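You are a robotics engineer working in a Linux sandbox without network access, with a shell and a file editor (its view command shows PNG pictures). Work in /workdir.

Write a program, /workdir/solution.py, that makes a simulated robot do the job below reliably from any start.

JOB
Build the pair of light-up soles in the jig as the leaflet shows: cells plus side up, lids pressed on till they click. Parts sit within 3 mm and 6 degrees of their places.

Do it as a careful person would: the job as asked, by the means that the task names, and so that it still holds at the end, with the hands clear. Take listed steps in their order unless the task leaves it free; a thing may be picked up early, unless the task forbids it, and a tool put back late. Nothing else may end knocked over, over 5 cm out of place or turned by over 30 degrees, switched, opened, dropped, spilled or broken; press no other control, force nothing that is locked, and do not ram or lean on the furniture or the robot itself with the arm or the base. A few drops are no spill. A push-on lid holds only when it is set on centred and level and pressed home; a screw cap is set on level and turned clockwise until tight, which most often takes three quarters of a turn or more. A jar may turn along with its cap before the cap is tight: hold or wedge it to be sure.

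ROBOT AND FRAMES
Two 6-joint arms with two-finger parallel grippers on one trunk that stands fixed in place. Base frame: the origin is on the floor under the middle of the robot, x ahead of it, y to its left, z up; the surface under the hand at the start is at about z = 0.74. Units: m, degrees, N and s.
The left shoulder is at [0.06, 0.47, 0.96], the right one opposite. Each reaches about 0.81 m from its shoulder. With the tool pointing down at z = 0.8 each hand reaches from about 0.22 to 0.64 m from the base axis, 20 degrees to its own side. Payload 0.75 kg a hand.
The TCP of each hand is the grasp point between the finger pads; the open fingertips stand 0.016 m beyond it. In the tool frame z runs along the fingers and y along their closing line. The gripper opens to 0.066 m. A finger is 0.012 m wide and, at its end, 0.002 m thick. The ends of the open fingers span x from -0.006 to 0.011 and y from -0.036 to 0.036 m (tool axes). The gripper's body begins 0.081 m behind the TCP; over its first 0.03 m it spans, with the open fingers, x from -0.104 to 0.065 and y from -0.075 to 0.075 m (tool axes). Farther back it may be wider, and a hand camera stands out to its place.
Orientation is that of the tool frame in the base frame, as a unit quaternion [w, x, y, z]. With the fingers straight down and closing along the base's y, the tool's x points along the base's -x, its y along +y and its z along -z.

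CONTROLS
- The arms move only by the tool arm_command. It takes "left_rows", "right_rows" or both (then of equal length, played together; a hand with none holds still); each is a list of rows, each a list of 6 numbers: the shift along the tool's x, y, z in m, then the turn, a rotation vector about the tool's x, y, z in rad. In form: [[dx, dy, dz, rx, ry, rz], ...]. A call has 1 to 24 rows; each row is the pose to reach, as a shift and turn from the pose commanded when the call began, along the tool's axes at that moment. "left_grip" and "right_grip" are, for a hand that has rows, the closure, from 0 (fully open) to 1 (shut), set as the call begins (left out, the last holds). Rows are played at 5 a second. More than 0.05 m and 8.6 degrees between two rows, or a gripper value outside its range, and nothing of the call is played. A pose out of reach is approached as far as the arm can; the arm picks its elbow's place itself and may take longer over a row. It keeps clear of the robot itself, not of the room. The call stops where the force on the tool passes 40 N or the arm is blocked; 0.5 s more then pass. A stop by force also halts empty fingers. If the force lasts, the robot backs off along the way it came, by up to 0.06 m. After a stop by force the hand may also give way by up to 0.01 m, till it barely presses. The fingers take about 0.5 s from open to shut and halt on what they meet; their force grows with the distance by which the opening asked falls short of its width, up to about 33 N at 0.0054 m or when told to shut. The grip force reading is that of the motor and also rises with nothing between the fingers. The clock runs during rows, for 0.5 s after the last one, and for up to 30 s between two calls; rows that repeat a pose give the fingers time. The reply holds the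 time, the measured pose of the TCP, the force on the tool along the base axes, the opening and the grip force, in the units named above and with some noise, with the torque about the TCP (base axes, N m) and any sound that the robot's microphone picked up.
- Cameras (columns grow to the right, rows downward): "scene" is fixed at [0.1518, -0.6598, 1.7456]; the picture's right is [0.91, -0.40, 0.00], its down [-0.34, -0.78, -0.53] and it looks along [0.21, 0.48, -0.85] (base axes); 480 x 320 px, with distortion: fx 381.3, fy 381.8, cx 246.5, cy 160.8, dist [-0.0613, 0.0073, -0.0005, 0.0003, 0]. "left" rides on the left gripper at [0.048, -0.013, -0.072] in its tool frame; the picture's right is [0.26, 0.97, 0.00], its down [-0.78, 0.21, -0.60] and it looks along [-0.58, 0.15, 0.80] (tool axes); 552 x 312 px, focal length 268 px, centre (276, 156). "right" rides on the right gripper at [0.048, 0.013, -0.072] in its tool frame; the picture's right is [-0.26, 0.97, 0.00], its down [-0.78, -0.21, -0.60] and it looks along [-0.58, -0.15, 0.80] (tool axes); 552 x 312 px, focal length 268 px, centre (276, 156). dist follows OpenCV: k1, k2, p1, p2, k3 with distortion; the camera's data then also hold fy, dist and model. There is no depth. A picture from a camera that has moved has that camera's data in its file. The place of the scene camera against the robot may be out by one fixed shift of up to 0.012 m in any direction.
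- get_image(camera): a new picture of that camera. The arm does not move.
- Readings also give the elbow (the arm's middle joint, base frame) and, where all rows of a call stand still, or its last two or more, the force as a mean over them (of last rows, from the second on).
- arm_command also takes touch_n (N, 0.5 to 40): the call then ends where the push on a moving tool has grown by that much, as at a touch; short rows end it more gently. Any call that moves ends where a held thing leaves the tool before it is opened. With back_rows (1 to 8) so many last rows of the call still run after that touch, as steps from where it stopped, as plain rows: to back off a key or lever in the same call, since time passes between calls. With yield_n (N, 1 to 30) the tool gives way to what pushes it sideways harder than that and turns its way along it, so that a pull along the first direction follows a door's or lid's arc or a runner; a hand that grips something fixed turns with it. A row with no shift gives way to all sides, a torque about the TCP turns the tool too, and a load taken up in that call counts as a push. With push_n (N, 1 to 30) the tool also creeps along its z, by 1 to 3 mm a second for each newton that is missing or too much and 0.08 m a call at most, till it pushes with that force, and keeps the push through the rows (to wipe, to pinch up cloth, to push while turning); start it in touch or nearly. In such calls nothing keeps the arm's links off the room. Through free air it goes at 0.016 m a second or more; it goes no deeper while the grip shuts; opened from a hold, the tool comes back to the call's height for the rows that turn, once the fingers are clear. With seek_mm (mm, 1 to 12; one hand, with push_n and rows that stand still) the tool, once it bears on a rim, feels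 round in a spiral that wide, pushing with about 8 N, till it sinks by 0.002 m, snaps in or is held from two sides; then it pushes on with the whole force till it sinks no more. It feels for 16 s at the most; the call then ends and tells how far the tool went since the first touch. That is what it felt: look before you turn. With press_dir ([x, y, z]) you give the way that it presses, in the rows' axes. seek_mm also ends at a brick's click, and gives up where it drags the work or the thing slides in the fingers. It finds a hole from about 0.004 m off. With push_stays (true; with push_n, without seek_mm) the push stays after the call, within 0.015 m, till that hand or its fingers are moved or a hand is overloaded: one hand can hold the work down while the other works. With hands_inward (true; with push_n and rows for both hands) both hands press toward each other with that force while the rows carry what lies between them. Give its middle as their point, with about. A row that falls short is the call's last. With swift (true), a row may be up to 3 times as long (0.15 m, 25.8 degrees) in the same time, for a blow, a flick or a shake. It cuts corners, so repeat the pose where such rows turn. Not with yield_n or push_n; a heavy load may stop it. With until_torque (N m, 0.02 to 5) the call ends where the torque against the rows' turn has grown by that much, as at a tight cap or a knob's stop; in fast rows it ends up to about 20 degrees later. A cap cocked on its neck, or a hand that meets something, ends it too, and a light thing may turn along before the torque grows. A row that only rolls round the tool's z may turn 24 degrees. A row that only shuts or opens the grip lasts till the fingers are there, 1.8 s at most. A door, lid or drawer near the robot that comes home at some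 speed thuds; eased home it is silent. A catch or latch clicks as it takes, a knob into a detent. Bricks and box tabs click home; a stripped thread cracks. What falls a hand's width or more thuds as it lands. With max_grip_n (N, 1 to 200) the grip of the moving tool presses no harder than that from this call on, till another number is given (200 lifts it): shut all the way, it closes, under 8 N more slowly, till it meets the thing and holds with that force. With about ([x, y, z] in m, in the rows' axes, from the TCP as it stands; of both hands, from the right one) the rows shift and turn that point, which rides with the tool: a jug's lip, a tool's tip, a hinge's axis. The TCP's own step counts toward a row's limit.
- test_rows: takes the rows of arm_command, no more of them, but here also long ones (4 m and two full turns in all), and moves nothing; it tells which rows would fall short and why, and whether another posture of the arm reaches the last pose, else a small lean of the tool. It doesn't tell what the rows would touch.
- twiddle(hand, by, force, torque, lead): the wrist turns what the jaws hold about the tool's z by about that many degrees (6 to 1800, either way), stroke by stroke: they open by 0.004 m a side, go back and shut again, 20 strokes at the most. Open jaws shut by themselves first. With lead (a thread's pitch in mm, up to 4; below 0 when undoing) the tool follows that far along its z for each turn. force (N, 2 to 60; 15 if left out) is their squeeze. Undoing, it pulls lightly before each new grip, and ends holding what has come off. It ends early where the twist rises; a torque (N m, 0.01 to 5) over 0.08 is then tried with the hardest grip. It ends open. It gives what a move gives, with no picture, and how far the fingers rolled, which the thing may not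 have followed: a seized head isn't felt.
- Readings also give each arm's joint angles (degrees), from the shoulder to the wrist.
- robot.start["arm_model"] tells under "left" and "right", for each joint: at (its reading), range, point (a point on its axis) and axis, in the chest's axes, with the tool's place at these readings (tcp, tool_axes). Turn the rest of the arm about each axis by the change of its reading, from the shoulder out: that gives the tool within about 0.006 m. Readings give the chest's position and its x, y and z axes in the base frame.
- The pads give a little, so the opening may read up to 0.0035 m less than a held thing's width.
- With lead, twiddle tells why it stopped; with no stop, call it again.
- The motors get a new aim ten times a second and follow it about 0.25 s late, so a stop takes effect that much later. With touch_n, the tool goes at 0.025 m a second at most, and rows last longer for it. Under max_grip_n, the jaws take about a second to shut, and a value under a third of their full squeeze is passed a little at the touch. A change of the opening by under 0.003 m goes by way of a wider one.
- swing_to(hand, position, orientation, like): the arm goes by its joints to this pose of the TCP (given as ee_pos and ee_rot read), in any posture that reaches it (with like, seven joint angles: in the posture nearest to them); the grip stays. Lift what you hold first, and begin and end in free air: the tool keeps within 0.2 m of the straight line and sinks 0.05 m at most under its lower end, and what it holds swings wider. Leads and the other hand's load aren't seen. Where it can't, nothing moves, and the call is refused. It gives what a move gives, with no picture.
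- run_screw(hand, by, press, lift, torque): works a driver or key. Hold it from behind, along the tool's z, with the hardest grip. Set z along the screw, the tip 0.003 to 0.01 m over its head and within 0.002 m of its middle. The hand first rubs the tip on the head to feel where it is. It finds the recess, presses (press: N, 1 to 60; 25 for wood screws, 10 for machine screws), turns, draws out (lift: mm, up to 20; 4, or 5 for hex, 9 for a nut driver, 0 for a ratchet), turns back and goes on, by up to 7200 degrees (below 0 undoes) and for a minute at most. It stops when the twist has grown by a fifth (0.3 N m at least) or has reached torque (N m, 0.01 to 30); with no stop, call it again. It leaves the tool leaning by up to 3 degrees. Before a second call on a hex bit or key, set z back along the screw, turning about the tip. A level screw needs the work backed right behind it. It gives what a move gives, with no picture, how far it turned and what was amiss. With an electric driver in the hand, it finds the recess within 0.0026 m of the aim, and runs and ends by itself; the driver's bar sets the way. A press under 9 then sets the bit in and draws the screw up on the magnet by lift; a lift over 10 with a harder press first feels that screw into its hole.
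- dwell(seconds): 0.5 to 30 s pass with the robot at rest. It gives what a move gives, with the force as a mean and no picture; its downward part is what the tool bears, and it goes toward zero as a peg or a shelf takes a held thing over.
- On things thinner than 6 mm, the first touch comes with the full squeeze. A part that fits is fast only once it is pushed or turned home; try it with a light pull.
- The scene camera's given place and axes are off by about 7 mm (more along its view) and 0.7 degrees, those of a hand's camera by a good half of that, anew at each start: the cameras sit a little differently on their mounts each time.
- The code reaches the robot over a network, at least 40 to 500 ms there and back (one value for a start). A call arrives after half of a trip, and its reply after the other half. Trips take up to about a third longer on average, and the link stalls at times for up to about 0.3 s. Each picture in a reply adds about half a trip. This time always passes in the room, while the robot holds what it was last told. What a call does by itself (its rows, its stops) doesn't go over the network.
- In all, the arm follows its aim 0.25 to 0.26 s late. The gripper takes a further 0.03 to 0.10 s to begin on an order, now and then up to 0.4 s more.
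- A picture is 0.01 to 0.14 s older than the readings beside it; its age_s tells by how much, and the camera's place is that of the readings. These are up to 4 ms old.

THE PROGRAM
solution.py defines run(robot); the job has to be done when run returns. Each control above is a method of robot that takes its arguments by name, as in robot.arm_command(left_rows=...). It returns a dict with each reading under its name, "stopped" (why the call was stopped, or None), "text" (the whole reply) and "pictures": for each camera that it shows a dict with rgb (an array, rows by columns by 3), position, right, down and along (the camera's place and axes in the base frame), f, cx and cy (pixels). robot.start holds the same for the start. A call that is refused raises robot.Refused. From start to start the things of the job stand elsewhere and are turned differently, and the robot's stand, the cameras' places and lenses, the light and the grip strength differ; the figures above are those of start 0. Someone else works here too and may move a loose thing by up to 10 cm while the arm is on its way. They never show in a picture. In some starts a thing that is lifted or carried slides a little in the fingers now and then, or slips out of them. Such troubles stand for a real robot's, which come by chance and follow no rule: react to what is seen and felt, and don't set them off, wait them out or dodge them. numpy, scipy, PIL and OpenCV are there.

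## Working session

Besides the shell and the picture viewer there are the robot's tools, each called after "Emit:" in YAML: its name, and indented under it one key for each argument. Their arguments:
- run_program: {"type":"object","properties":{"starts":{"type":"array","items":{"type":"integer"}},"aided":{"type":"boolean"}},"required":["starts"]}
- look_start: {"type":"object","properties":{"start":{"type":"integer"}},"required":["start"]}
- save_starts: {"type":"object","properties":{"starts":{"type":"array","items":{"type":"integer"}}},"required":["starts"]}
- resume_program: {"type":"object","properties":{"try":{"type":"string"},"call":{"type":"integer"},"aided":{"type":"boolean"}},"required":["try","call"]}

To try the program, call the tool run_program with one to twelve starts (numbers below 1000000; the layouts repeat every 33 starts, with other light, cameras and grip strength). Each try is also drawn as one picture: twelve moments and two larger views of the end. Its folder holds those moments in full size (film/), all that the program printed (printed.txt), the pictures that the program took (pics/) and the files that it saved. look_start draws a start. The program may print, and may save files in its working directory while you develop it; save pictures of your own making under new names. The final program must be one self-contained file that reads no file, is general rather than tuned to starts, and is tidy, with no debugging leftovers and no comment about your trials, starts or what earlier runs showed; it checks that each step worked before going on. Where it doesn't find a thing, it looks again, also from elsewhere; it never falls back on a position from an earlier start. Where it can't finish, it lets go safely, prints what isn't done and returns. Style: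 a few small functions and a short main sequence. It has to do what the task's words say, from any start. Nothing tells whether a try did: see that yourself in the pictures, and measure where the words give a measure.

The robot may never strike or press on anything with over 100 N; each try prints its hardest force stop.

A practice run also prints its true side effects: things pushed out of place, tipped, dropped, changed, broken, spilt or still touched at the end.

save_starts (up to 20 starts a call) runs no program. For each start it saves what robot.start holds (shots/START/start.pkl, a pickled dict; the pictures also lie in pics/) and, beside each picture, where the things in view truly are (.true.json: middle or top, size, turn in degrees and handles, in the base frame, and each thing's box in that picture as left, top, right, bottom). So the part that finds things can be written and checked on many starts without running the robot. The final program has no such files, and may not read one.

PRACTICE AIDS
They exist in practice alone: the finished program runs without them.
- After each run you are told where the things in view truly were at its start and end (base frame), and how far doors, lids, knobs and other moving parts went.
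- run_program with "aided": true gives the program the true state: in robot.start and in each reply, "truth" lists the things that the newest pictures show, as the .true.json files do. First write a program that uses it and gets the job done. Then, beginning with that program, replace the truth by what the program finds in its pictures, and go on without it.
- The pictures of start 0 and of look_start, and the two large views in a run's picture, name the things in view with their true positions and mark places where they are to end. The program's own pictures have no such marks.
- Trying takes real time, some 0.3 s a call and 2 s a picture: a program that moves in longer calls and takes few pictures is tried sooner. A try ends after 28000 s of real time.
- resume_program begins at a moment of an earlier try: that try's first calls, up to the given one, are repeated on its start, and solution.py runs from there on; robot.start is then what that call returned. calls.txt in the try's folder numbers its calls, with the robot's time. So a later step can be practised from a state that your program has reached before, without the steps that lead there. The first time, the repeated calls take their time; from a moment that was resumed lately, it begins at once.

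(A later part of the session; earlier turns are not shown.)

```bash
cd /workdir; sed -n 1,620p dev/final.py
```

```text
"""Builds the pair of light-up soles in the jig.

The hand cameras find the parts by their outlines, and the same pictures calibrate the arms.
Lengths are in mm, angles in radians unless named degrees, poses are 4 x 4 matrices.
"""
from collections import namedtuple
from contextlib import suppress
from functools import cache

import cv2
import numpy as np
from scipy.interpolate import CubicSpline
from scipy.ndimage import gaussian_filter1d
from scipy.spatial import cKDTree
from scipy.spatial.transform import Rotation

TABLE = 740.0
X, Y, Z = np.eye(3)
norm, rad = np.linalg.norm, np.radians


class Trouble(Exception):
    """A step that can't be carried through."""


class Lost(Exception):
    """A part is not where it was taken to be."""


# ---------------------------------------------------------------- poses

def pose(shift=(0, 0, 0), turn=(0, 0, 0)):
    shift, turn = np.broadcast_arrays(np.array(shift, float), np.array(turn, float))
    T = np.zeros(shift.shape[:-1] + (4, 4))
    T[..., :3, :3] = Rotation.from_rotvec(turn.reshape(-1, 3).copy()).as_matrix().reshape(T[..., :3, :3].shape)
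    T[..., :3, 3], T[..., 3, 3] = shift, 1
    return T


def spin(axis, angle):
    return pose(turn=np.multiply.outer(angle, axis))


def inv(T):
    return np.linalg.inv(T)


def twist(T):
    return np.r_[T[:3, 3], Rotation.from_matrix(T[:3, :3]).as_rotvec()]


def untwist(d):
    return pose(d[:3], d[3:])


def carry(T, points):
    return points @ np.swapaxes(T[..., :3, :3], -1, -2) + T[..., None, :3, 3]


def adjoint(T):
    """Takes a small twist in the frame T to the frame in which T is given."""
    R = T[:3, :3]
    return np.block([[R, np.cross(T[:3, 3], R.T).T], [0 * R, R]])


def yaw_of(T):
    return np.arctan2(T[1, 0], T[0, 0])


def level(T, z):
    return pose((T[0, 3], T[1, 3], z), yaw_of(T) * Z)


def raised(T, height):
    return pose(np.multiply.outer(height, Z)) @ T


def at_height(curve, z):
    return np.c_[curve, np.broadcast_to(z, len(curve))]


# ---------------------------------------------------------------- the parts' drawings

def normals(curve):
    t = np.roll(curve, -1, 0) - np.roll(curve, 1, 0)
    return np.c_[t[:, 1], -t[:, 0]] / np.maximum(norm(t, axis=1), 1e-9)[:, None]


def evenly(curve, step=1.5):
    ring = np.vstack([curve, curve[:1]])
    s = np.r_[0, np.cumsum(norm(np.diff(ring, axis=0), axis=1))]
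    at = np.linspace(0, s[-1], max(8, int(s[-1] / step)), endpoint=False)
    return np.c_[np.interp(at, s, ring[:, 0]), np.interp(at, s, ring[:, 1])]


def spline(knots, step=1.5):
    ring = np.array(knots + knots[:1])
    s = np.r_[0, np.cumsum(norm(np.diff(ring, axis=0), axis=1))]
    return evenly(CubicSpline(s, ring, bc_type="periodic")(np.linspace(0, s[-1], 900, endpoint=False)), step)


def rounded(width, length, radius, step=1.5):
    a = (np.arange(120) + 0.5) * np.pi / 60
    way = np.c_[np.cos(a), np.sin(a)]
    return evenly(radius * way + np.sign(way) * [width / 2 - radius, length / 2 - radius], step)


def circle(diameter):
    return rounded(diameter, diameter, diameter / 2)


def grown(curve, by):
    return curve + by * normals(curve)


# Outlines of the left sole: x to the right, y toward the toe.
SOLE = spline([(-11.8, 88.2), (-27, 69.1), (-35.5, 30.9), (-29.1, -23.6), (-26.9, -57.3), (-20.2, -83.7), (-15.3, -88.6),
               (17.1, -88), (26.8, -60.9), (26.6, -21.9), (28.3, -1.7), (32.7, 19.1), (22.6, 83.3), (12.2, 91.9)], 3)
POCKETS = {
    "toe cushion": ((-0.1, 68.2), spline([(24.8, -6.6), (25, -3.3), (24.3, -1), (7.7, 18.1), (-8.9, 13.8), (-20.2, -0.3),
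                                          (-24.6, -11.1), (-25.1, -14), (-23, -17.7), (-19.3, -18.4), (-17.2, -18),
                                          (20.1, -9.7), (22, -9.1)])),
    "ball cushion": ((-0.3, 30.4), spline([(25.8, 17.4), (22.7, 19), (19.9, 18.7), (9.1, 16.3), (-20.3, 9.7), (-25.9, 7.2),
                                           (-27.1, 1.9), (-27.2, -1.6), (-26.6, -12.1), (-24.9, -17.6), (-21.9, -18.9),
                                           (-18.7, -18.5), (20.9, -9.7), (23.1, -9), (25.1, -7.3), (26.1, -3.7),
                                           (27.2, 11.9)])),
    "shank": ((0.3, -13), rounded(17.6, 41.4, 4.1)),
    "heel light": ((0.45, -59), rounded(32.3, 38.3, 4.9)),
}
JIG_POCKET = np.array([-52.2, -0.25])
GAP = 0.8
LETTERS = {1: [[(-2.9, 4.6), (-2.9, -4.3), (3.4, -4.3)]],
           -1: [[(-3, -4.3), (-3, 3.8), (1.5, 3.8), (2.9, 1.9), (1.5, -0.3), (-3, -0.3)], [(0.3, -0.3), (3, -4.3)]]}


class Shape:
    """A part as a prism, with the edges that a camera sees. The tint grows from the surroundings to the part."""

    def __init__(self, rim, height, tint, holes=(), foot=0.0, side=1):
        def mirrored(curve):
            return (curve * [side, 1])[::side]

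        self.rim, self.height, self.tint, self.foot = mirrored(rim), height, np.array(tint, float), foot
        self.holes, self.dark = [mirrored(hole) for hole in holes], max(tint) < 0
        edges = [(self.rim, height, 1, 0), (self.rim, foot, 1, 1)] + [(hole, height, -1, 2) for hole in self.holes]
        self.points = np.vstack([at_height(curve, z) for curve, z, _, _ in edges])
        self.normals = np.vstack([at_height(sign * normals(curve), 0) for curve, _, sign, _ in edges])
        self.group = np.concatenate([np.full(len(curve), group) for curve, _, _, group in edges])
        self.hull = self.points[self.group < 2][::3]
        self.radius = norm(self.rim, axis=1).max()
        self.step = norm(self.rim[1] - self.rim[0])


def drawings(side):
    inlay = {kind: grown(curve, -GAP) for kind, (_, curve) in POCKETS.items()}
    tray = grown(SOLE, 4.74) + JIG_POCKET
    parts = {
        "jig": (rounded(223.5, 229.5, 0.3, 4), 12.8, (1, 0.3, 0), [tray, (tray * [-1, 1])[::-1]]),
        "outsole": (grown(SOLE, 3.74), 14, (1, 0, -0.8), [grown(SOLE, 0.83)]),
        "midsole": (SOLE, 18.05, (1, 1, 1), [curve + at for at, curve in POCKETS.values()]),
        "toe cushion": (inlay["toe cushion"], 9, (1, 1, -2)),
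        "ball cushion": (inlay["ball cushion"], 9, (-1.3, 0, 1)),
        "shank": (inlay["shank"], 5.5, (-1, -1, -1)),
        "heel light": (grown(inlay["heel light"], 0.1), 16.5, (-1, 2, -0.8), [circle(21.55)]),
        "lid": (circle(25.3), 9.2, (2, -1, -1), (), 3.8),
        "cell": (circle(19.8), 3.1, (0, 0, 0)),
        "cell rest": (circle(39.3), 3.3, (0, 0, 0)),
    }
    return {kind: Shape(*args, side=side) for kind, args in parts.items()}


SHAPES = {side: drawings(side) for side in (1, -1)}
HANDED = ("outsole", "midsole", "toe cushion", "ball cushion")
ROUND = ("cell", "cell rest", "lid")
REST_HEIGHT = 16.0

# ---------------------------------------------------------------- the arm and its hand

UPPER, FORE, WRIST, CRANK = 305.8, 300.0, 199.7, rad(11.22)
# The joints' ranges for planning, and for commands.
LOW, HIGH = rad([-170, -100, 27, -168, 12, -168]), rad([170, 69.4, 170, 168, 121, 168])
ENDS = rad([[-174, -103, 15, -174, 2, -174], [174, 69.8, 177, 174, 125.5, 174]])
OPEN = 66.0
# A finger's outline at its tip: x, distance outward from the pad's edge, z.
FINGER_EDGE = np.array([(13.8, 14.3, -12.6), (8.3, 0.3, 16.7), (-1.7, -0.1, 15.7), (-11.9, 2.7, -12.6)])
FINGER_PIECES = [np.array([(8.3, 0.3, 16.7), (-1.7, -0.1, 15.7), (18, 24, -33), (18, 4.5, -33), (-26, 6.5, -52)]),
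                 np.array([(x, y, z) for x, z in ((18, -29), (23, -36), (24, -45), (-20, -45)) for y in (4.5, 27)] +
                          [(x, y, z) for x, z in ((17, -62), (-30, -80)) for y in (7, 45)])]


def finger(points, sign, width):
    return np.c_[points[:, 0], sign * (width / 2 + points[:, 1]), points[:, 2]]


def shoulder(side):
    return np.array([60, 470 * side, 960.0])


def forward(side, q):
    q = np.moveaxis(q, -1, 0)
    T = pose(shoulder(side)) @ spin(Z, q[0]) @ spin(Y, q[1] + CRANK) @ pose(UPPER * Z) @ spin(Y, q[2] - CRANK)
    return T @ pose(FORE * Z) @ spin(Z, q[3]) @ spin(Y, q[4]) @ spin(Z, q[5]) @ pose(WRIST * Z)


def inverse(side, T):
    w = T[..., :3, 3] - WRIST * T[..., :3, 2] - shoulder(side)
    d = np.minimum(norm(w, axis=-1), UPPER + FORE - 0.01)
    heading = np.arctan2(w[..., 1], w[..., 0])
    upper = np.arctan2(norm(w[..., :2], axis=-1), w[..., 2])
    upper = upper - np.arccos(np.clip((UPPER ** 2 + d * d - FORE ** 2) / (2 * UPPER * d), -1, 1))
    bend = np.arccos(np.clip((d * d - UPPER ** 2 - FORE ** 2) / (2 * UPPER * FORE), -1, 1))
    M = spin(Y, -upper - bend) @ spin(Z, -heading) @ T
    return np.stack([heading, upper - CRANK, bend + CRANK, np.arctan2(M[..., 1, 2], M[..., 0, 2]),
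                     np.arccos(np.clip(M[..., 2, 2], -1, 1)), np.arctan2(M[..., 2, 1], -M[..., 2, 0])], -1)


def joint_margin(q):
    return np.minimum(q - LOW, HIGH - q).min(-1)


def picture_pose(picture):
    T = pose(1000 * np.array(picture["position"]))
    T[:3, :3] = Rotation.from_matrix(np.array([picture[k] for k in ("right", "down", "along")]).T).as_matrix()
    return T


def tool_pose(reply, name):
    w, x, y, z = reply[name + "_ee_rot"]
    return pose(1000 * np.array(reply[name + "_ee_pos"]), Rotation.from_quat([x, y, z, w]).as_rotvec())


def given_mount(side):
    right, along = np.array([0.257 * side, 0.9665, 0]), np.array([-0.576, 0.153 * side, 0.803])
    return picture_pose(dict(position=(0.048, -0.013 * side, -0.072), right=right, down=np.cross(along, right), along=along))


# ---------------------------------------------------------------- pictures

MAT = np.array([115.0, 133.0, 148.0])
# How much the lower edge of a part's wall counts: a seat hides it and shadows blur it.
IN_SEAT, ON_MAT, IN_AIR = 0.0, 0.3, 1.0


class View:
    """One picture of a hand camera, white-balanced on the mat, with the fingers masked."""

    def __init__(self, picture, mount, width):
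        self.f, self.centre = picture["f"], np.array([picture["cx"], picture["cy"]]) - 0.5
        self.rgb = np.array(picture["rgb"], np.float32)
        self.size = np.array(self.rgb.shape[1::-1])
        self.camera, self.arm = None, None
        self.fingers = self.mask([carry(inv(mount), finger(piece, sign, width))
                                  for sign in (1, -1) for piece in FINGER_PIECES], 4)
        soft = cv2.GaussianBlur(self.rgb, (0, 0), 1) + 8
        chroma = np.log(soft / MAT)
        like_mat = (np.ptp(chroma, axis=2) < 0.17) & (abs(chroma[..., 1]) < 0.5) & ~self.fingers
        gain = (MAT + 8) / np.median(soft[like_mat], axis=0) if like_mat.mean() > 0.1 else np.ones(3)
        self.rgb *= np.float32(gain)
        soft *= np.float32(gain)
        self.light = soft[..., 1]
        self.red, self.blue = np.log(soft[..., 0] / self.light), np.log(soft[..., 2] / self.light)
        self.grey = (abs(self.red) < 0.13) & (abs(self.blue) < 0.12) & (self.blue - self.red < 0.12)
        self.mat = (abs(self.red + 0.16) < 0.1) & (abs(self.blue - 0.11) < 0.08) & ~self.grey & ~self.fingers

    def pixels(self, points):
        return self.f * points[..., :2] / np.maximum(points[..., 2:], 3) + self.centre

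    def on_plane(self, pixels, z):
        rays = np.c_[(pixels - self.centre) / self.f, np.ones(len(pixels))] @ self.camera[:3, :3].T
        return self.camera[:2, 3] + rays[:, :2] * ((z - self.camera[2, 3]) / np.minimum(rays[:, 2], -1e-3))[:, None]

    def mask(self, bodies, margin):
        mask = np.zeros(self.rgb.shape[:2], np.uint8)
        for points in bodies:
            if points[:, 2].min() > -25:
                cv2.fillConvexPoly(mask, cv2.convexHull(self.pixels(points).round().astype(np.int32)), 1)
        return cv2.dilate(mask, np.ones((2 * margin + 1,) * 2, np.uint8)) > 0

    def shows(self, pixels, hidden):
        at = np.clip(pixels, 0, self.size - 1).round().astype(int)
        return ((pixels > 3) & (pixels < self.size - 4)).all(-1) & ~hidden[at[..., 1], at[..., 0]]

    def takes_in(self, spots):
        """Which spots of the bench the picture shows well, with their surroundings."""
        around = carry(inv(self.camera), spots[:, None] + at_height(circle(2) * 30, 0))
        steep = norm(spots - self.camera[:3, 3], axis=1) < min(480, 1.7 * (self.camera[2, 3] - TABLE))
        return self.shows(self.pixels(around), self.fingers).all(1) & steep

    def sample(self, pixels):
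        return cv2.remap(self.rgb, np.float32(pixels), None, cv2.INTER_CUBIC, borderMode=cv2.BORDER_REPLICATE)

    def edges(self, pixels, across, tint, reach):
        """Offsets along `across` to the nearest strong fall of the tint, and how strong that is."""
        steps = np.arange(-reach - 1.5, reach + 1.6, 0.5)
        line, along = pixels[:, None] + steps[:, None] * across[:, None], across[:, None, ::-1] * [1, -1]
        colours = sum(self.sample(line + k * along) for k in (-1, 0, 1)) / 3
        fall = (colours[:, :-4] - colours[:, 4:] + colours[:, 1:-3] - colours[:, 3:-1]) / 3
        strength = norm(fall, axis=2) * (fall @ tint >= 0)
        middle = strength[:, 1:-1]
        peaks = np.sqrt(middle) * (middle >= strength[:, :-2]) * (middle > strength[:, 2:])
        best = (peaks * np.exp(-(steps[3:-3] / reach) ** 2)).argmax(1)
        a, b, c = (strength[np.arange(len(best)), best + k] for k in range(3))
        shift = np.clip(0.25 * (a - c) / np.minimum(a - 2 * b + c, -1e-6), -0.5, 0.5)
        return steps[3:-3][best] + shift, b * (peaks.max(1) > 0)

    def patches(self, kind):
        """Masks of the pixels that have the colour of this kind of part."""
        red, blue, light, grey = self.red, self.blue, self.light, self.grey
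        return {
            "jig": lambda: [grey & (light < 105), grey & (light < 135)],
            "outsole": lambda: [(red > 0.3) & (blue < -0.25 * red)],
            "midsole": lambda: [grey & (light > 170), grey & (light > 205)],
            "toe cushion": lambda: [(blue < -0.35) & (abs(red - 0.1) < 0.2)],
            "ball cushion": lambda: [(blue - red > 0.47) & (blue > 0.14), (red < -0.29) & (blue > -0.01)],
            "shank": lambda: [(grey & (light < 130)) | (light < 60), grey & (light < 130)],
            "heel light": lambda: [(red < -0.05) & (blue < -0.02) & (red + blue < -0.17)],
            "lid": lambda: [(red > 0.22) & (blue > -0.3 * red)],
            "cell": lambda: [grey],
            "cell rest": lambda: [grey],
        }[kind]()


def edge_rows(view, shape, M, hidden, foot, reach):
    """Follows a shape's edges, with the shape at M in the camera's frame.

    Returns for each point how it moves with the pose, how far off it is found, how strongly, and two weights.
    """
    points, outward = carry(M, shape.points), shape.normals @ M[:3, :3].T
    pixels = view.pixels(points)
    facing = -np.sum(points * outward, 1) / norm(points, axis=1)
    wall = facing * (shape.height - shape.foot) * view.f / points[:, 2].clip(3)
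    walled = wall > (0 if foot == IN_AIR else 1 if shape.dark else 3)
    brink = 0 if shape.dark else 0.3 * (wall > 3) if foot == IN_AIR else 1
    worth = np.choose(shape.group, [np.where(walled, brink, 1), foot * walled, 1])
    use = view.shows(pixels, hidden) & (points[:, 2] > 30) & (worth > 0)
    if use.sum() < 6:
        return np.zeros((0, 7)), *np.zeros((4, 0))
    points, outward, pixels, wall, group = (a[use] for a in (points, outward, pixels, wall, shape.group))
    along = view.pixels(points + 0.1 * np.cross(M[:3, 2], outward)) - pixels
    across = along[:, ::-1] * [-1, 1] / norm(along, axis=1)[:, None]
    offset, strength = view.edges(pixels, across, shape.tint, reach)
    if foot == IN_AIR:
        strength *= (group != 0) | (wall < 3) | (offset < 0.6 * wall)
    slope = np.c_[across, -np.sum(across * points[:, :2], 1) / points[:, 2]] * view.f / points[:, 2:] @ M[:3, :3]
    J = np.c_[slope, np.cross(shape.points[use], slope), np.ones(len(slope))]
    return J, offset, strength, worth[use], np.minimum(1, 2.5 * shape.step * norm(along, axis=1))


def fit(looks, shape, T, spread, start=None, foot=ON_MAT, reaches=(6, 4, 2.5, 2)):
    """Fits a shape's edges to pictures, each given as (view, camera's pose, hidden pixels).

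    The pose T and its covariance `spread` are what is known. Returns the twist from T to the fitted pose, its
    covariance, the share of the edge points that were found and their number.
    """
    known = inv(np.pad(spread, (0, 1)) + np.diag([1e-4] * 3 + [1e-9] * 3 + [(0.3 * len(looks)) ** 2]))
    d = np.zeros(7) if start is None else np.r_[twist(inv(T) @ start), 0]
    for reach in reaches:
        rows = [edge_rows(view, shape, inv(camera) @ T @ untwist(d[:6]), hidden, foot, reach)
                for view, camera, hidden in looks]
        J, offset, strength, worth, density = map(np.concatenate, zip(*rows))
        if len(J) < 12:
            return d[:6], spread, 0.0, 0
        trust = np.clip((strength - 2) / 10, 0, 1) * worth * density
        step = np.r_[np.zeros(6), d[6]]
        for scale in (0.7, 0.4, 0.3, 0.3):
            weight = trust / (1 + ((offset - J @ step) / (scale * reach)) ** 2) ** 2 / (0.4 * reach) ** 2
            H = known + J.T @ (J * weight[:, None])
            step = np.linalg.solve(H, J.T @ (weight * offset) - known @ np.r_[d[:6], 0])
        d = np.r_[twist(untwist(d[:6]) @ untwist(step[:6])), step[6]]
    found = np.exp(-((offset - J @ step) / 0.9) ** 2) * (strength > 4)
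    return d[:6], inv(H)[:6, :6], np.average(found, weights=worth), len(found)


def blobs(view, kind, z):
    """Outlines, laid on the plane where they belong, of the patches that have a part's colour and size."""
    shape = SHAPES[1][kind]
    area = cv2.contourArea(np.float32((shape.holes[0] if kind == "jig" else shape.rim)))
    masks = [cv2.morphologyEx(np.uint8(m & ~view.fingers), cv2.MORPH_OPEN, np.ones((3, 3), np.uint8)) for m in view.patches(kind)]
    near_fingers = cv2.dilate(np.uint8(view.fingers), np.ones((5, 5), np.uint8)) > 0
    for contour in [c for mask in masks for c in cv2.findContours(mask, cv2.RETR_CCOMP, cv2.CHAIN_APPROX_NONE)[0]]:
        if len(contour) < 24 or cv2.contourArea(contour, oriented=True) > 0:
            continue
        pixels = gaussian_filter1d(contour[:, 0].astype(float), 1.5, axis=0, mode="wrap")
        top = view.on_plane(pixels, z + shape.height)
        toward = view.camera[:2, 3] - top
        steep = norm(toward, axis=1).max() < 1.7 * (view.camera[2, 3] - z)
        if steep and 0.35 < cv2.contourArea(np.float32(top)) / area < 2.8:
            outward = normals(top)
            if kind not in ("jig", "midsole"):
                near = np.sum(outward * toward, 1) > 0
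                top[near] = view.on_plane(pixels[near], z + shape.foot)
            use = np.flatnonzero(view.shows(pixels, near_fingers))
            around = (pixels - 5 * normals(pixels))[use]
            on_mat = kind == "jig" or z > TABLE + 1 or np.sum(view.shows(around, ~view.mat)) > 0.5 * len(use)
            if len(use) > 0.55 * len(pixels) and on_mat:
                use = use[::max(1, len(use) // 50)]
                yield top[use] @ [1, 1j], outward[use] @ [1, 1j]


def alignments(rim, points, outward, count):
    """The best ways (misfit, place, yaw) to lay an outline on points, which are given as complex numbers."""
    tree, model, model_out = cKDTree(rim), rim @ [1, 1j], normals(rim) @ [1, 1j]
    slack = 1.5 + np.ptp(rim) / 45

    def nearest(place, turn):
        local = (points - place[:, None]) / turn[:, None]
        gaps, index = tree.query(np.stack([local.real, local.imag], -1))
        return np.minimum(gaps / slack / 2, 1).mean(1), model[index], 1 / (1 + (gaps / slack) ** 2)

    seeds = np.arange(3) * len(points) // 3
    turn = (outward[seeds, None] / model_out[::2]).ravel()
    place = (points[seeds, None] - turn.reshape(3, -1) * model[::2]).ravel()
    for keep in (30, 30, 20, 20, 14, 14, 14, 14, 14, 14):
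        misfit, near, weight = nearest(place, turn)
        best = np.argsort(misfit)[:keep]
        misfit, near, weight = misfit[best], near[best], weight[best] / weight[best].sum(1)[:, None]
        here, there = weight @ points, np.sum(weight * near, 1)
        turn = np.exp(1j * np.angle(np.sum(weight * (points - here[:, None]) * np.conj(near - there[:, None]), 1)))
        place = here - turn * there
    found = []
    for m, p, t in zip(misfit, place, turn):
        if m < 0.55 and all(abs(t - np.exp(1j * yaw)) > 0.4 for _, _, yaw in found):
            found.append((m, p, np.angle(t)))
    return found[:count]


def coloured(view, kind, shape, T):
    """The share of a ring just inside a part's outline that has the part's colour."""
    inset = 1.6 if shape.holes else max(1.6, 2.6 * norm((T - view.camera)[:3, 3]) / view.f)
    ring = grown(shape.holes[0], -8) if kind == "jig" else grown(shape.rim, -inset)
    pixels = view.pixels(carry(inv(view.camera) @ T, at_height(ring, shape.height)))
    other = view.fingers | ~np.any(view.patches(kind), axis=0)
    return view.shows(pixels, other).sum() / max(1, view.shows(pixels, view.fingers).sum())


def plus_contrast(view, cell):
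    """How clearly four dark spokes meet near the middle of a cell's top."""
    middles = np.mgrid[-3.5:3.6:0.5, -3.5:3.6:0.5].reshape(2, -1).T
    rings = (middles[:, None] + 2.6 * spin(Z, np.arange(48) * np.pi / 24)[:, :2, 0]).reshape(-1, 2)
    pixels = view.pixels(carry(inv(view.camera) @ cell.T, at_height(rings, cell.shape.height)))
    light = np.log(view.sample(pixels.reshape(-1, 48, 2)).sum(2).clip(0) + 30)
    spokes = np.minimum(np.roll(light, 6, 1), np.roll(light, -6, 1)) - light
    return spokes.reshape(-1, 4, 12).min(1).max()


def mark_match(view, M, shape, strokes):
    """How well dark strokes show in the middle of a part's top."""
    grid = np.stack(np.meshgrid(*[np.arange(-7.5, 7.6, 0.5)] * 2), -1).reshape(-1, 2)
    patch = view.sample(view.pixels(carry(M, at_height(grid, shape.height))).reshape(31, 31, 2)).sum(2)
    mark = np.zeros((25, 25), np.uint8)
    cv2.polylines(mark, [np.int32(np.round((np.array(s) * 2 + 12) * 8)) for s in strokes], False, 255, 2, cv2.LINE_AA, 3)
    return cv2.matchTemplate(-patch, cv2.GaussianBlur(np.float32(mark), (0, 0), 1), cv2.TM_CCOEFF_NORMED).max()


def fit_mount(views, mount, width):
    """Where the camera truly sits, from the outline of the open fingers in pictures with differing backgrounds."""
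    view = views[0]
    view.rgb = np.max([v.rgb for v in views], axis=0)
    grey = cv2.GaussianBlur(view.rgb.mean(2).clip(50, 100), (0, 0), 1.5)
    ends = np.array([finger(FINGER_EDGE, sign, width) for sign in (1, -1)])
    ways = np.repeat(np.diff(ends, axis=1).reshape(-1, 3), 12, 0)
    points = np.repeat(ends[:, :3].reshape(-1, 3), 12, 0) + np.tile(np.linspace(0.12, 0.88, 12), 6)[:, None] * ways
    points, ways = carry(inv(mount), points), ways @ mount[:3, :3]
    along = view.pixels(points + 0.01 * ways) - view.pixels(points)
    across = along[:, ::-1] * [-1, 1] * np.repeat([1, -1], 36)[:, None] / norm(along, axis=1)[:, None]
    shifts = np.mgrid[-10:10.1:0.8, -10:10.1:0.8, -24:24.1:1.5].reshape(3, -1).T
    pixels = view.pixels(points + shifts[:, None])
    outside, inside = (cv2.remap(grey, np.float32(pixels + k * across), None, cv2.INTER_LINEAR) for k in (2.5, -2.5))
    M = pose(shifts[np.argmax((outside - inside).sum(1))])
    known = np.diag(1 / np.r_[8, 8, 8, rad([0.3, 0.3, 0.3])] ** 2)
    for reach in (4, 3, 2, 2):
        P = carry(M, points)
        offset, strength = view.edges(view.pixels(P), across, -np.ones(3), reach)
        slope = np.c_[across, -np.sum(across * P[:, :2], 1) / P[:, 2]] * view.f / P[:, 2:]
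        J, weight = np.c_[slope, np.cross(P, slope)], (strength > 6) / (1 + (3 * offset / reach) ** 2)
        M = untwist(np.linalg.solve(known + J.T @ (J * weight[:, None]), J.T @ (weight * offset) - known @ twist(M))) @ M
    return mount @ inv(M)


# ---------------------------------------------------------------- what is known of the room and the arms

# An arm's errors: the joints' offsets, the tool's, and a part that holds only near one pose.
LOCAL_DOUBT = np.r_[0.4, 0.4, 0.4, rad([0.1, 0.1, 0.1])]
ARM_DOUBT = np.r_[rad([1, 0.5, 1.3, 2.2, 2.5, 2.6]), 0.6, 0.6, 1, rad([0.35, 0.35, 0.2]), LOCAL_DOUBT]
ARM_DRIFT = np.r_[rad([0.01, 0.01, 0.02, 0.03, 0.03, 0.03]), np.zeros(6)]
LYING = np.r_[40, 40, 0.15, 0.002, 0.002, 0.5]
TURNS = {"shank": (0, 180), "heel light": (0, 180)} | dict.fromkeys(ROUND, range(0, 360, 10))


class Thing:
    def __init__(self, kind, side):
        self.kind, self.side, self.T = kind, side, None
        self.slot, self.score, self.askew, self.tried = None, 0.0, False, []
        self.seat, self.local, self.fitted = None, None, False

    @property
    def shape(self):
        return SHAPES[self.side][self.kind]

    @property
    def top(self):
        return (self.T @ pose(self.shape.height * Z))[:3, 3]

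    @property
    def goal(self):
        return self.seat.T @ self.local

    @property
    def depth(self):
        """How far the part goes into its seat."""
        return self.seat.shape.height - self.local[2, 3]

    @property
    def foot(self):
        return IN_SEAT if self.seat or self.askew and not self.shape.dark else ON_MAT

    def proud(self, T):
        """How far the highest point of the part's foot is from home, with the part at T."""
        return carry(inv(self.goal) @ T, at_height(self.shape.rim, 0))[:, 2].max()

    def astray(self, T):
        """How far the part lies to the side of its place, with the part at T."""
        return norm((inv(self.goal) @ T)[:2, 3])

    def covers(self, T, margin=5):
        """Whether a place lies within the thing's outline."""
        return cv2.pointPolygonTest(np.float32(self.shape.rim), (inv(self.T) @ T)[:2, 3], True) > -margin

    def stack(self):
        return [self] + (self.seat.stack() if self.seat else [])

    def alike(self, T):
        """The poses in which the part looks the same as in T."""
        return T @ spin(Z, rad(np.array(TURNS.get(self.kind, (0,)), float)))

    def nearest(self, T):
        return max(self.alike(T), key=lambda M: M[:3, 0] @ self.T[:3, 0])


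class World:
    """A Kalman filter over the arms' reading errors and the things' poses."""

    def __init__(self):
        self.errors = np.zeros(36)
        self.P = np.diag(np.r_[ARM_DOUBT, ARM_DOUBT] ** 2)
        self.things, self.click, self.last = [], False, {1: np.zeros(6), -1: np.zeros(6)}

    @staticmethod
    def slots(side):
        return np.arange(18) + (0 if side > 0 else 18)

    def hand(self, side, q, errors=None):
        e = self.errors[self.slots(side)] if errors is None else errors
        return forward(side, q + e[..., :6]) @ pose(e[..., 6:9] + e[..., 12:15], e[..., 9:12] + e[..., 15:])

    def joints(self, side, T):
        e = self.errors[self.slots(side)]
        return inverse(side, T @ inv(untwist(e[6:12] + e[12:]))) - e[:6]

    def all(self, kind):
        return [t for t in self.things if t.kind == kind]

    def put(self, thing, T, doubt=LYING):
        """Enters a thing, or forgets all that was known of its place."""
        if thing.slot is None:
            thing.slot, self.P = len(self.P) + np.arange(6), np.pad(self.P, (0, 6))
        if thing not in self.things:
            self.things.append(thing)
        thing.T = T
        self.P[thing.slot], self.P[:, thing.slot] = 0, 0
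        self.P[thing.slot, thing.slot] = doubt ** 2

    def loosen(self, thing, by):
        self.P[thing.slot, thing.slot] += np.r_[by, by, 0, 0, 0, by / thing.shape.radius] ** 2

    def begin(self, view, arm, q):
        """Makes this the newest picture."""
        slots = self.slots(arm.side)
        kept = np.ones(len(self.P))
        kept[slots[12:]] = 0.8 * np.exp(-norm(q - self.last[arm.side]) / rad(15))
        self.errors *= kept[:36]
        self.P *= np.outer(kept, kept)
        self.P[slots, slots] += np.r_[ARM_DRIFT ** 2, (1 - kept[slots[12:]] ** 2) * LOCAL_DOUBT ** 2]
        hands = self.hand(arm.side, q, self.errors[slots] + 1e-4 * np.eye(19, 18))
        view.slopes = np.array([twist(inv(hands[-1]) @ T) for T in hands[:-1]]).T / 1e-4
        view.arm, view.q, self.last[arm.side] = arm, q, q
        self.locate(view)

    def locate(self, view):
        view.hand = self.hand(view.arm.side, view.q)
        view.camera = view.hand @ view.arm.mount

    def slopes(self, view, T, slot=None):
        """How the pose at which the camera sees a thing changes with the filter's state."""
        H = np.zeros((6, len(self.P)))
        H[:, self.slots(view.arm.side)] = -adjoint(inv(T) @ view.hand) @ view.slopes
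        if slot is not None:
            H[:, slot] = np.eye(6)
        return H

    def trial(self, view, shape, T, doubt, **options):
        """Fits a shape near the pose T without learning from it. Returns the pose, the share found and the count."""
        H = self.slopes(view, T)
        spread = H @ self.P @ H.T + np.diag(doubt ** 2)
        d, _, share, count = fit([(view, view.camera, view.fingers)], shape, T, spread, **options)
        return T @ untwist(d), share, count

    def hidden(self, view, thing, T):
        """What the fingers, their load, the things at least as high as this one and the rim of its seat hide."""
        seen, top = inv(view.camera), T[2, 3] + thing.shape.height
        bodies = [carry(seen @ t.T, t.shape.hull) for t in self.things * (not thing.askew)
                  if t not in thing.stack() and t is not view.arm.load and t.top[2] > top - 5 and t.kind != "jig"
                  and norm(t.top - T[:3, 3]) < t.shape.radius + thing.shape.radius + 30]
        if view.arm.load:
            bodies.append(carry(inv(view.arm.mount) @ view.arm.hold, view.arm.load.shape.hull))
        hidden = view.fingers | view.mask(bodies, 3)
        if thing.seat and top < thing.seat.top[2] - 0.8:
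            opening = at_height(grown(thing.shape.rim, GAP - 0.4), thing.depth)
            hidden |= ~view.mask([carry(seen @ thing.goal, opening)], 0)
        return hidden
```

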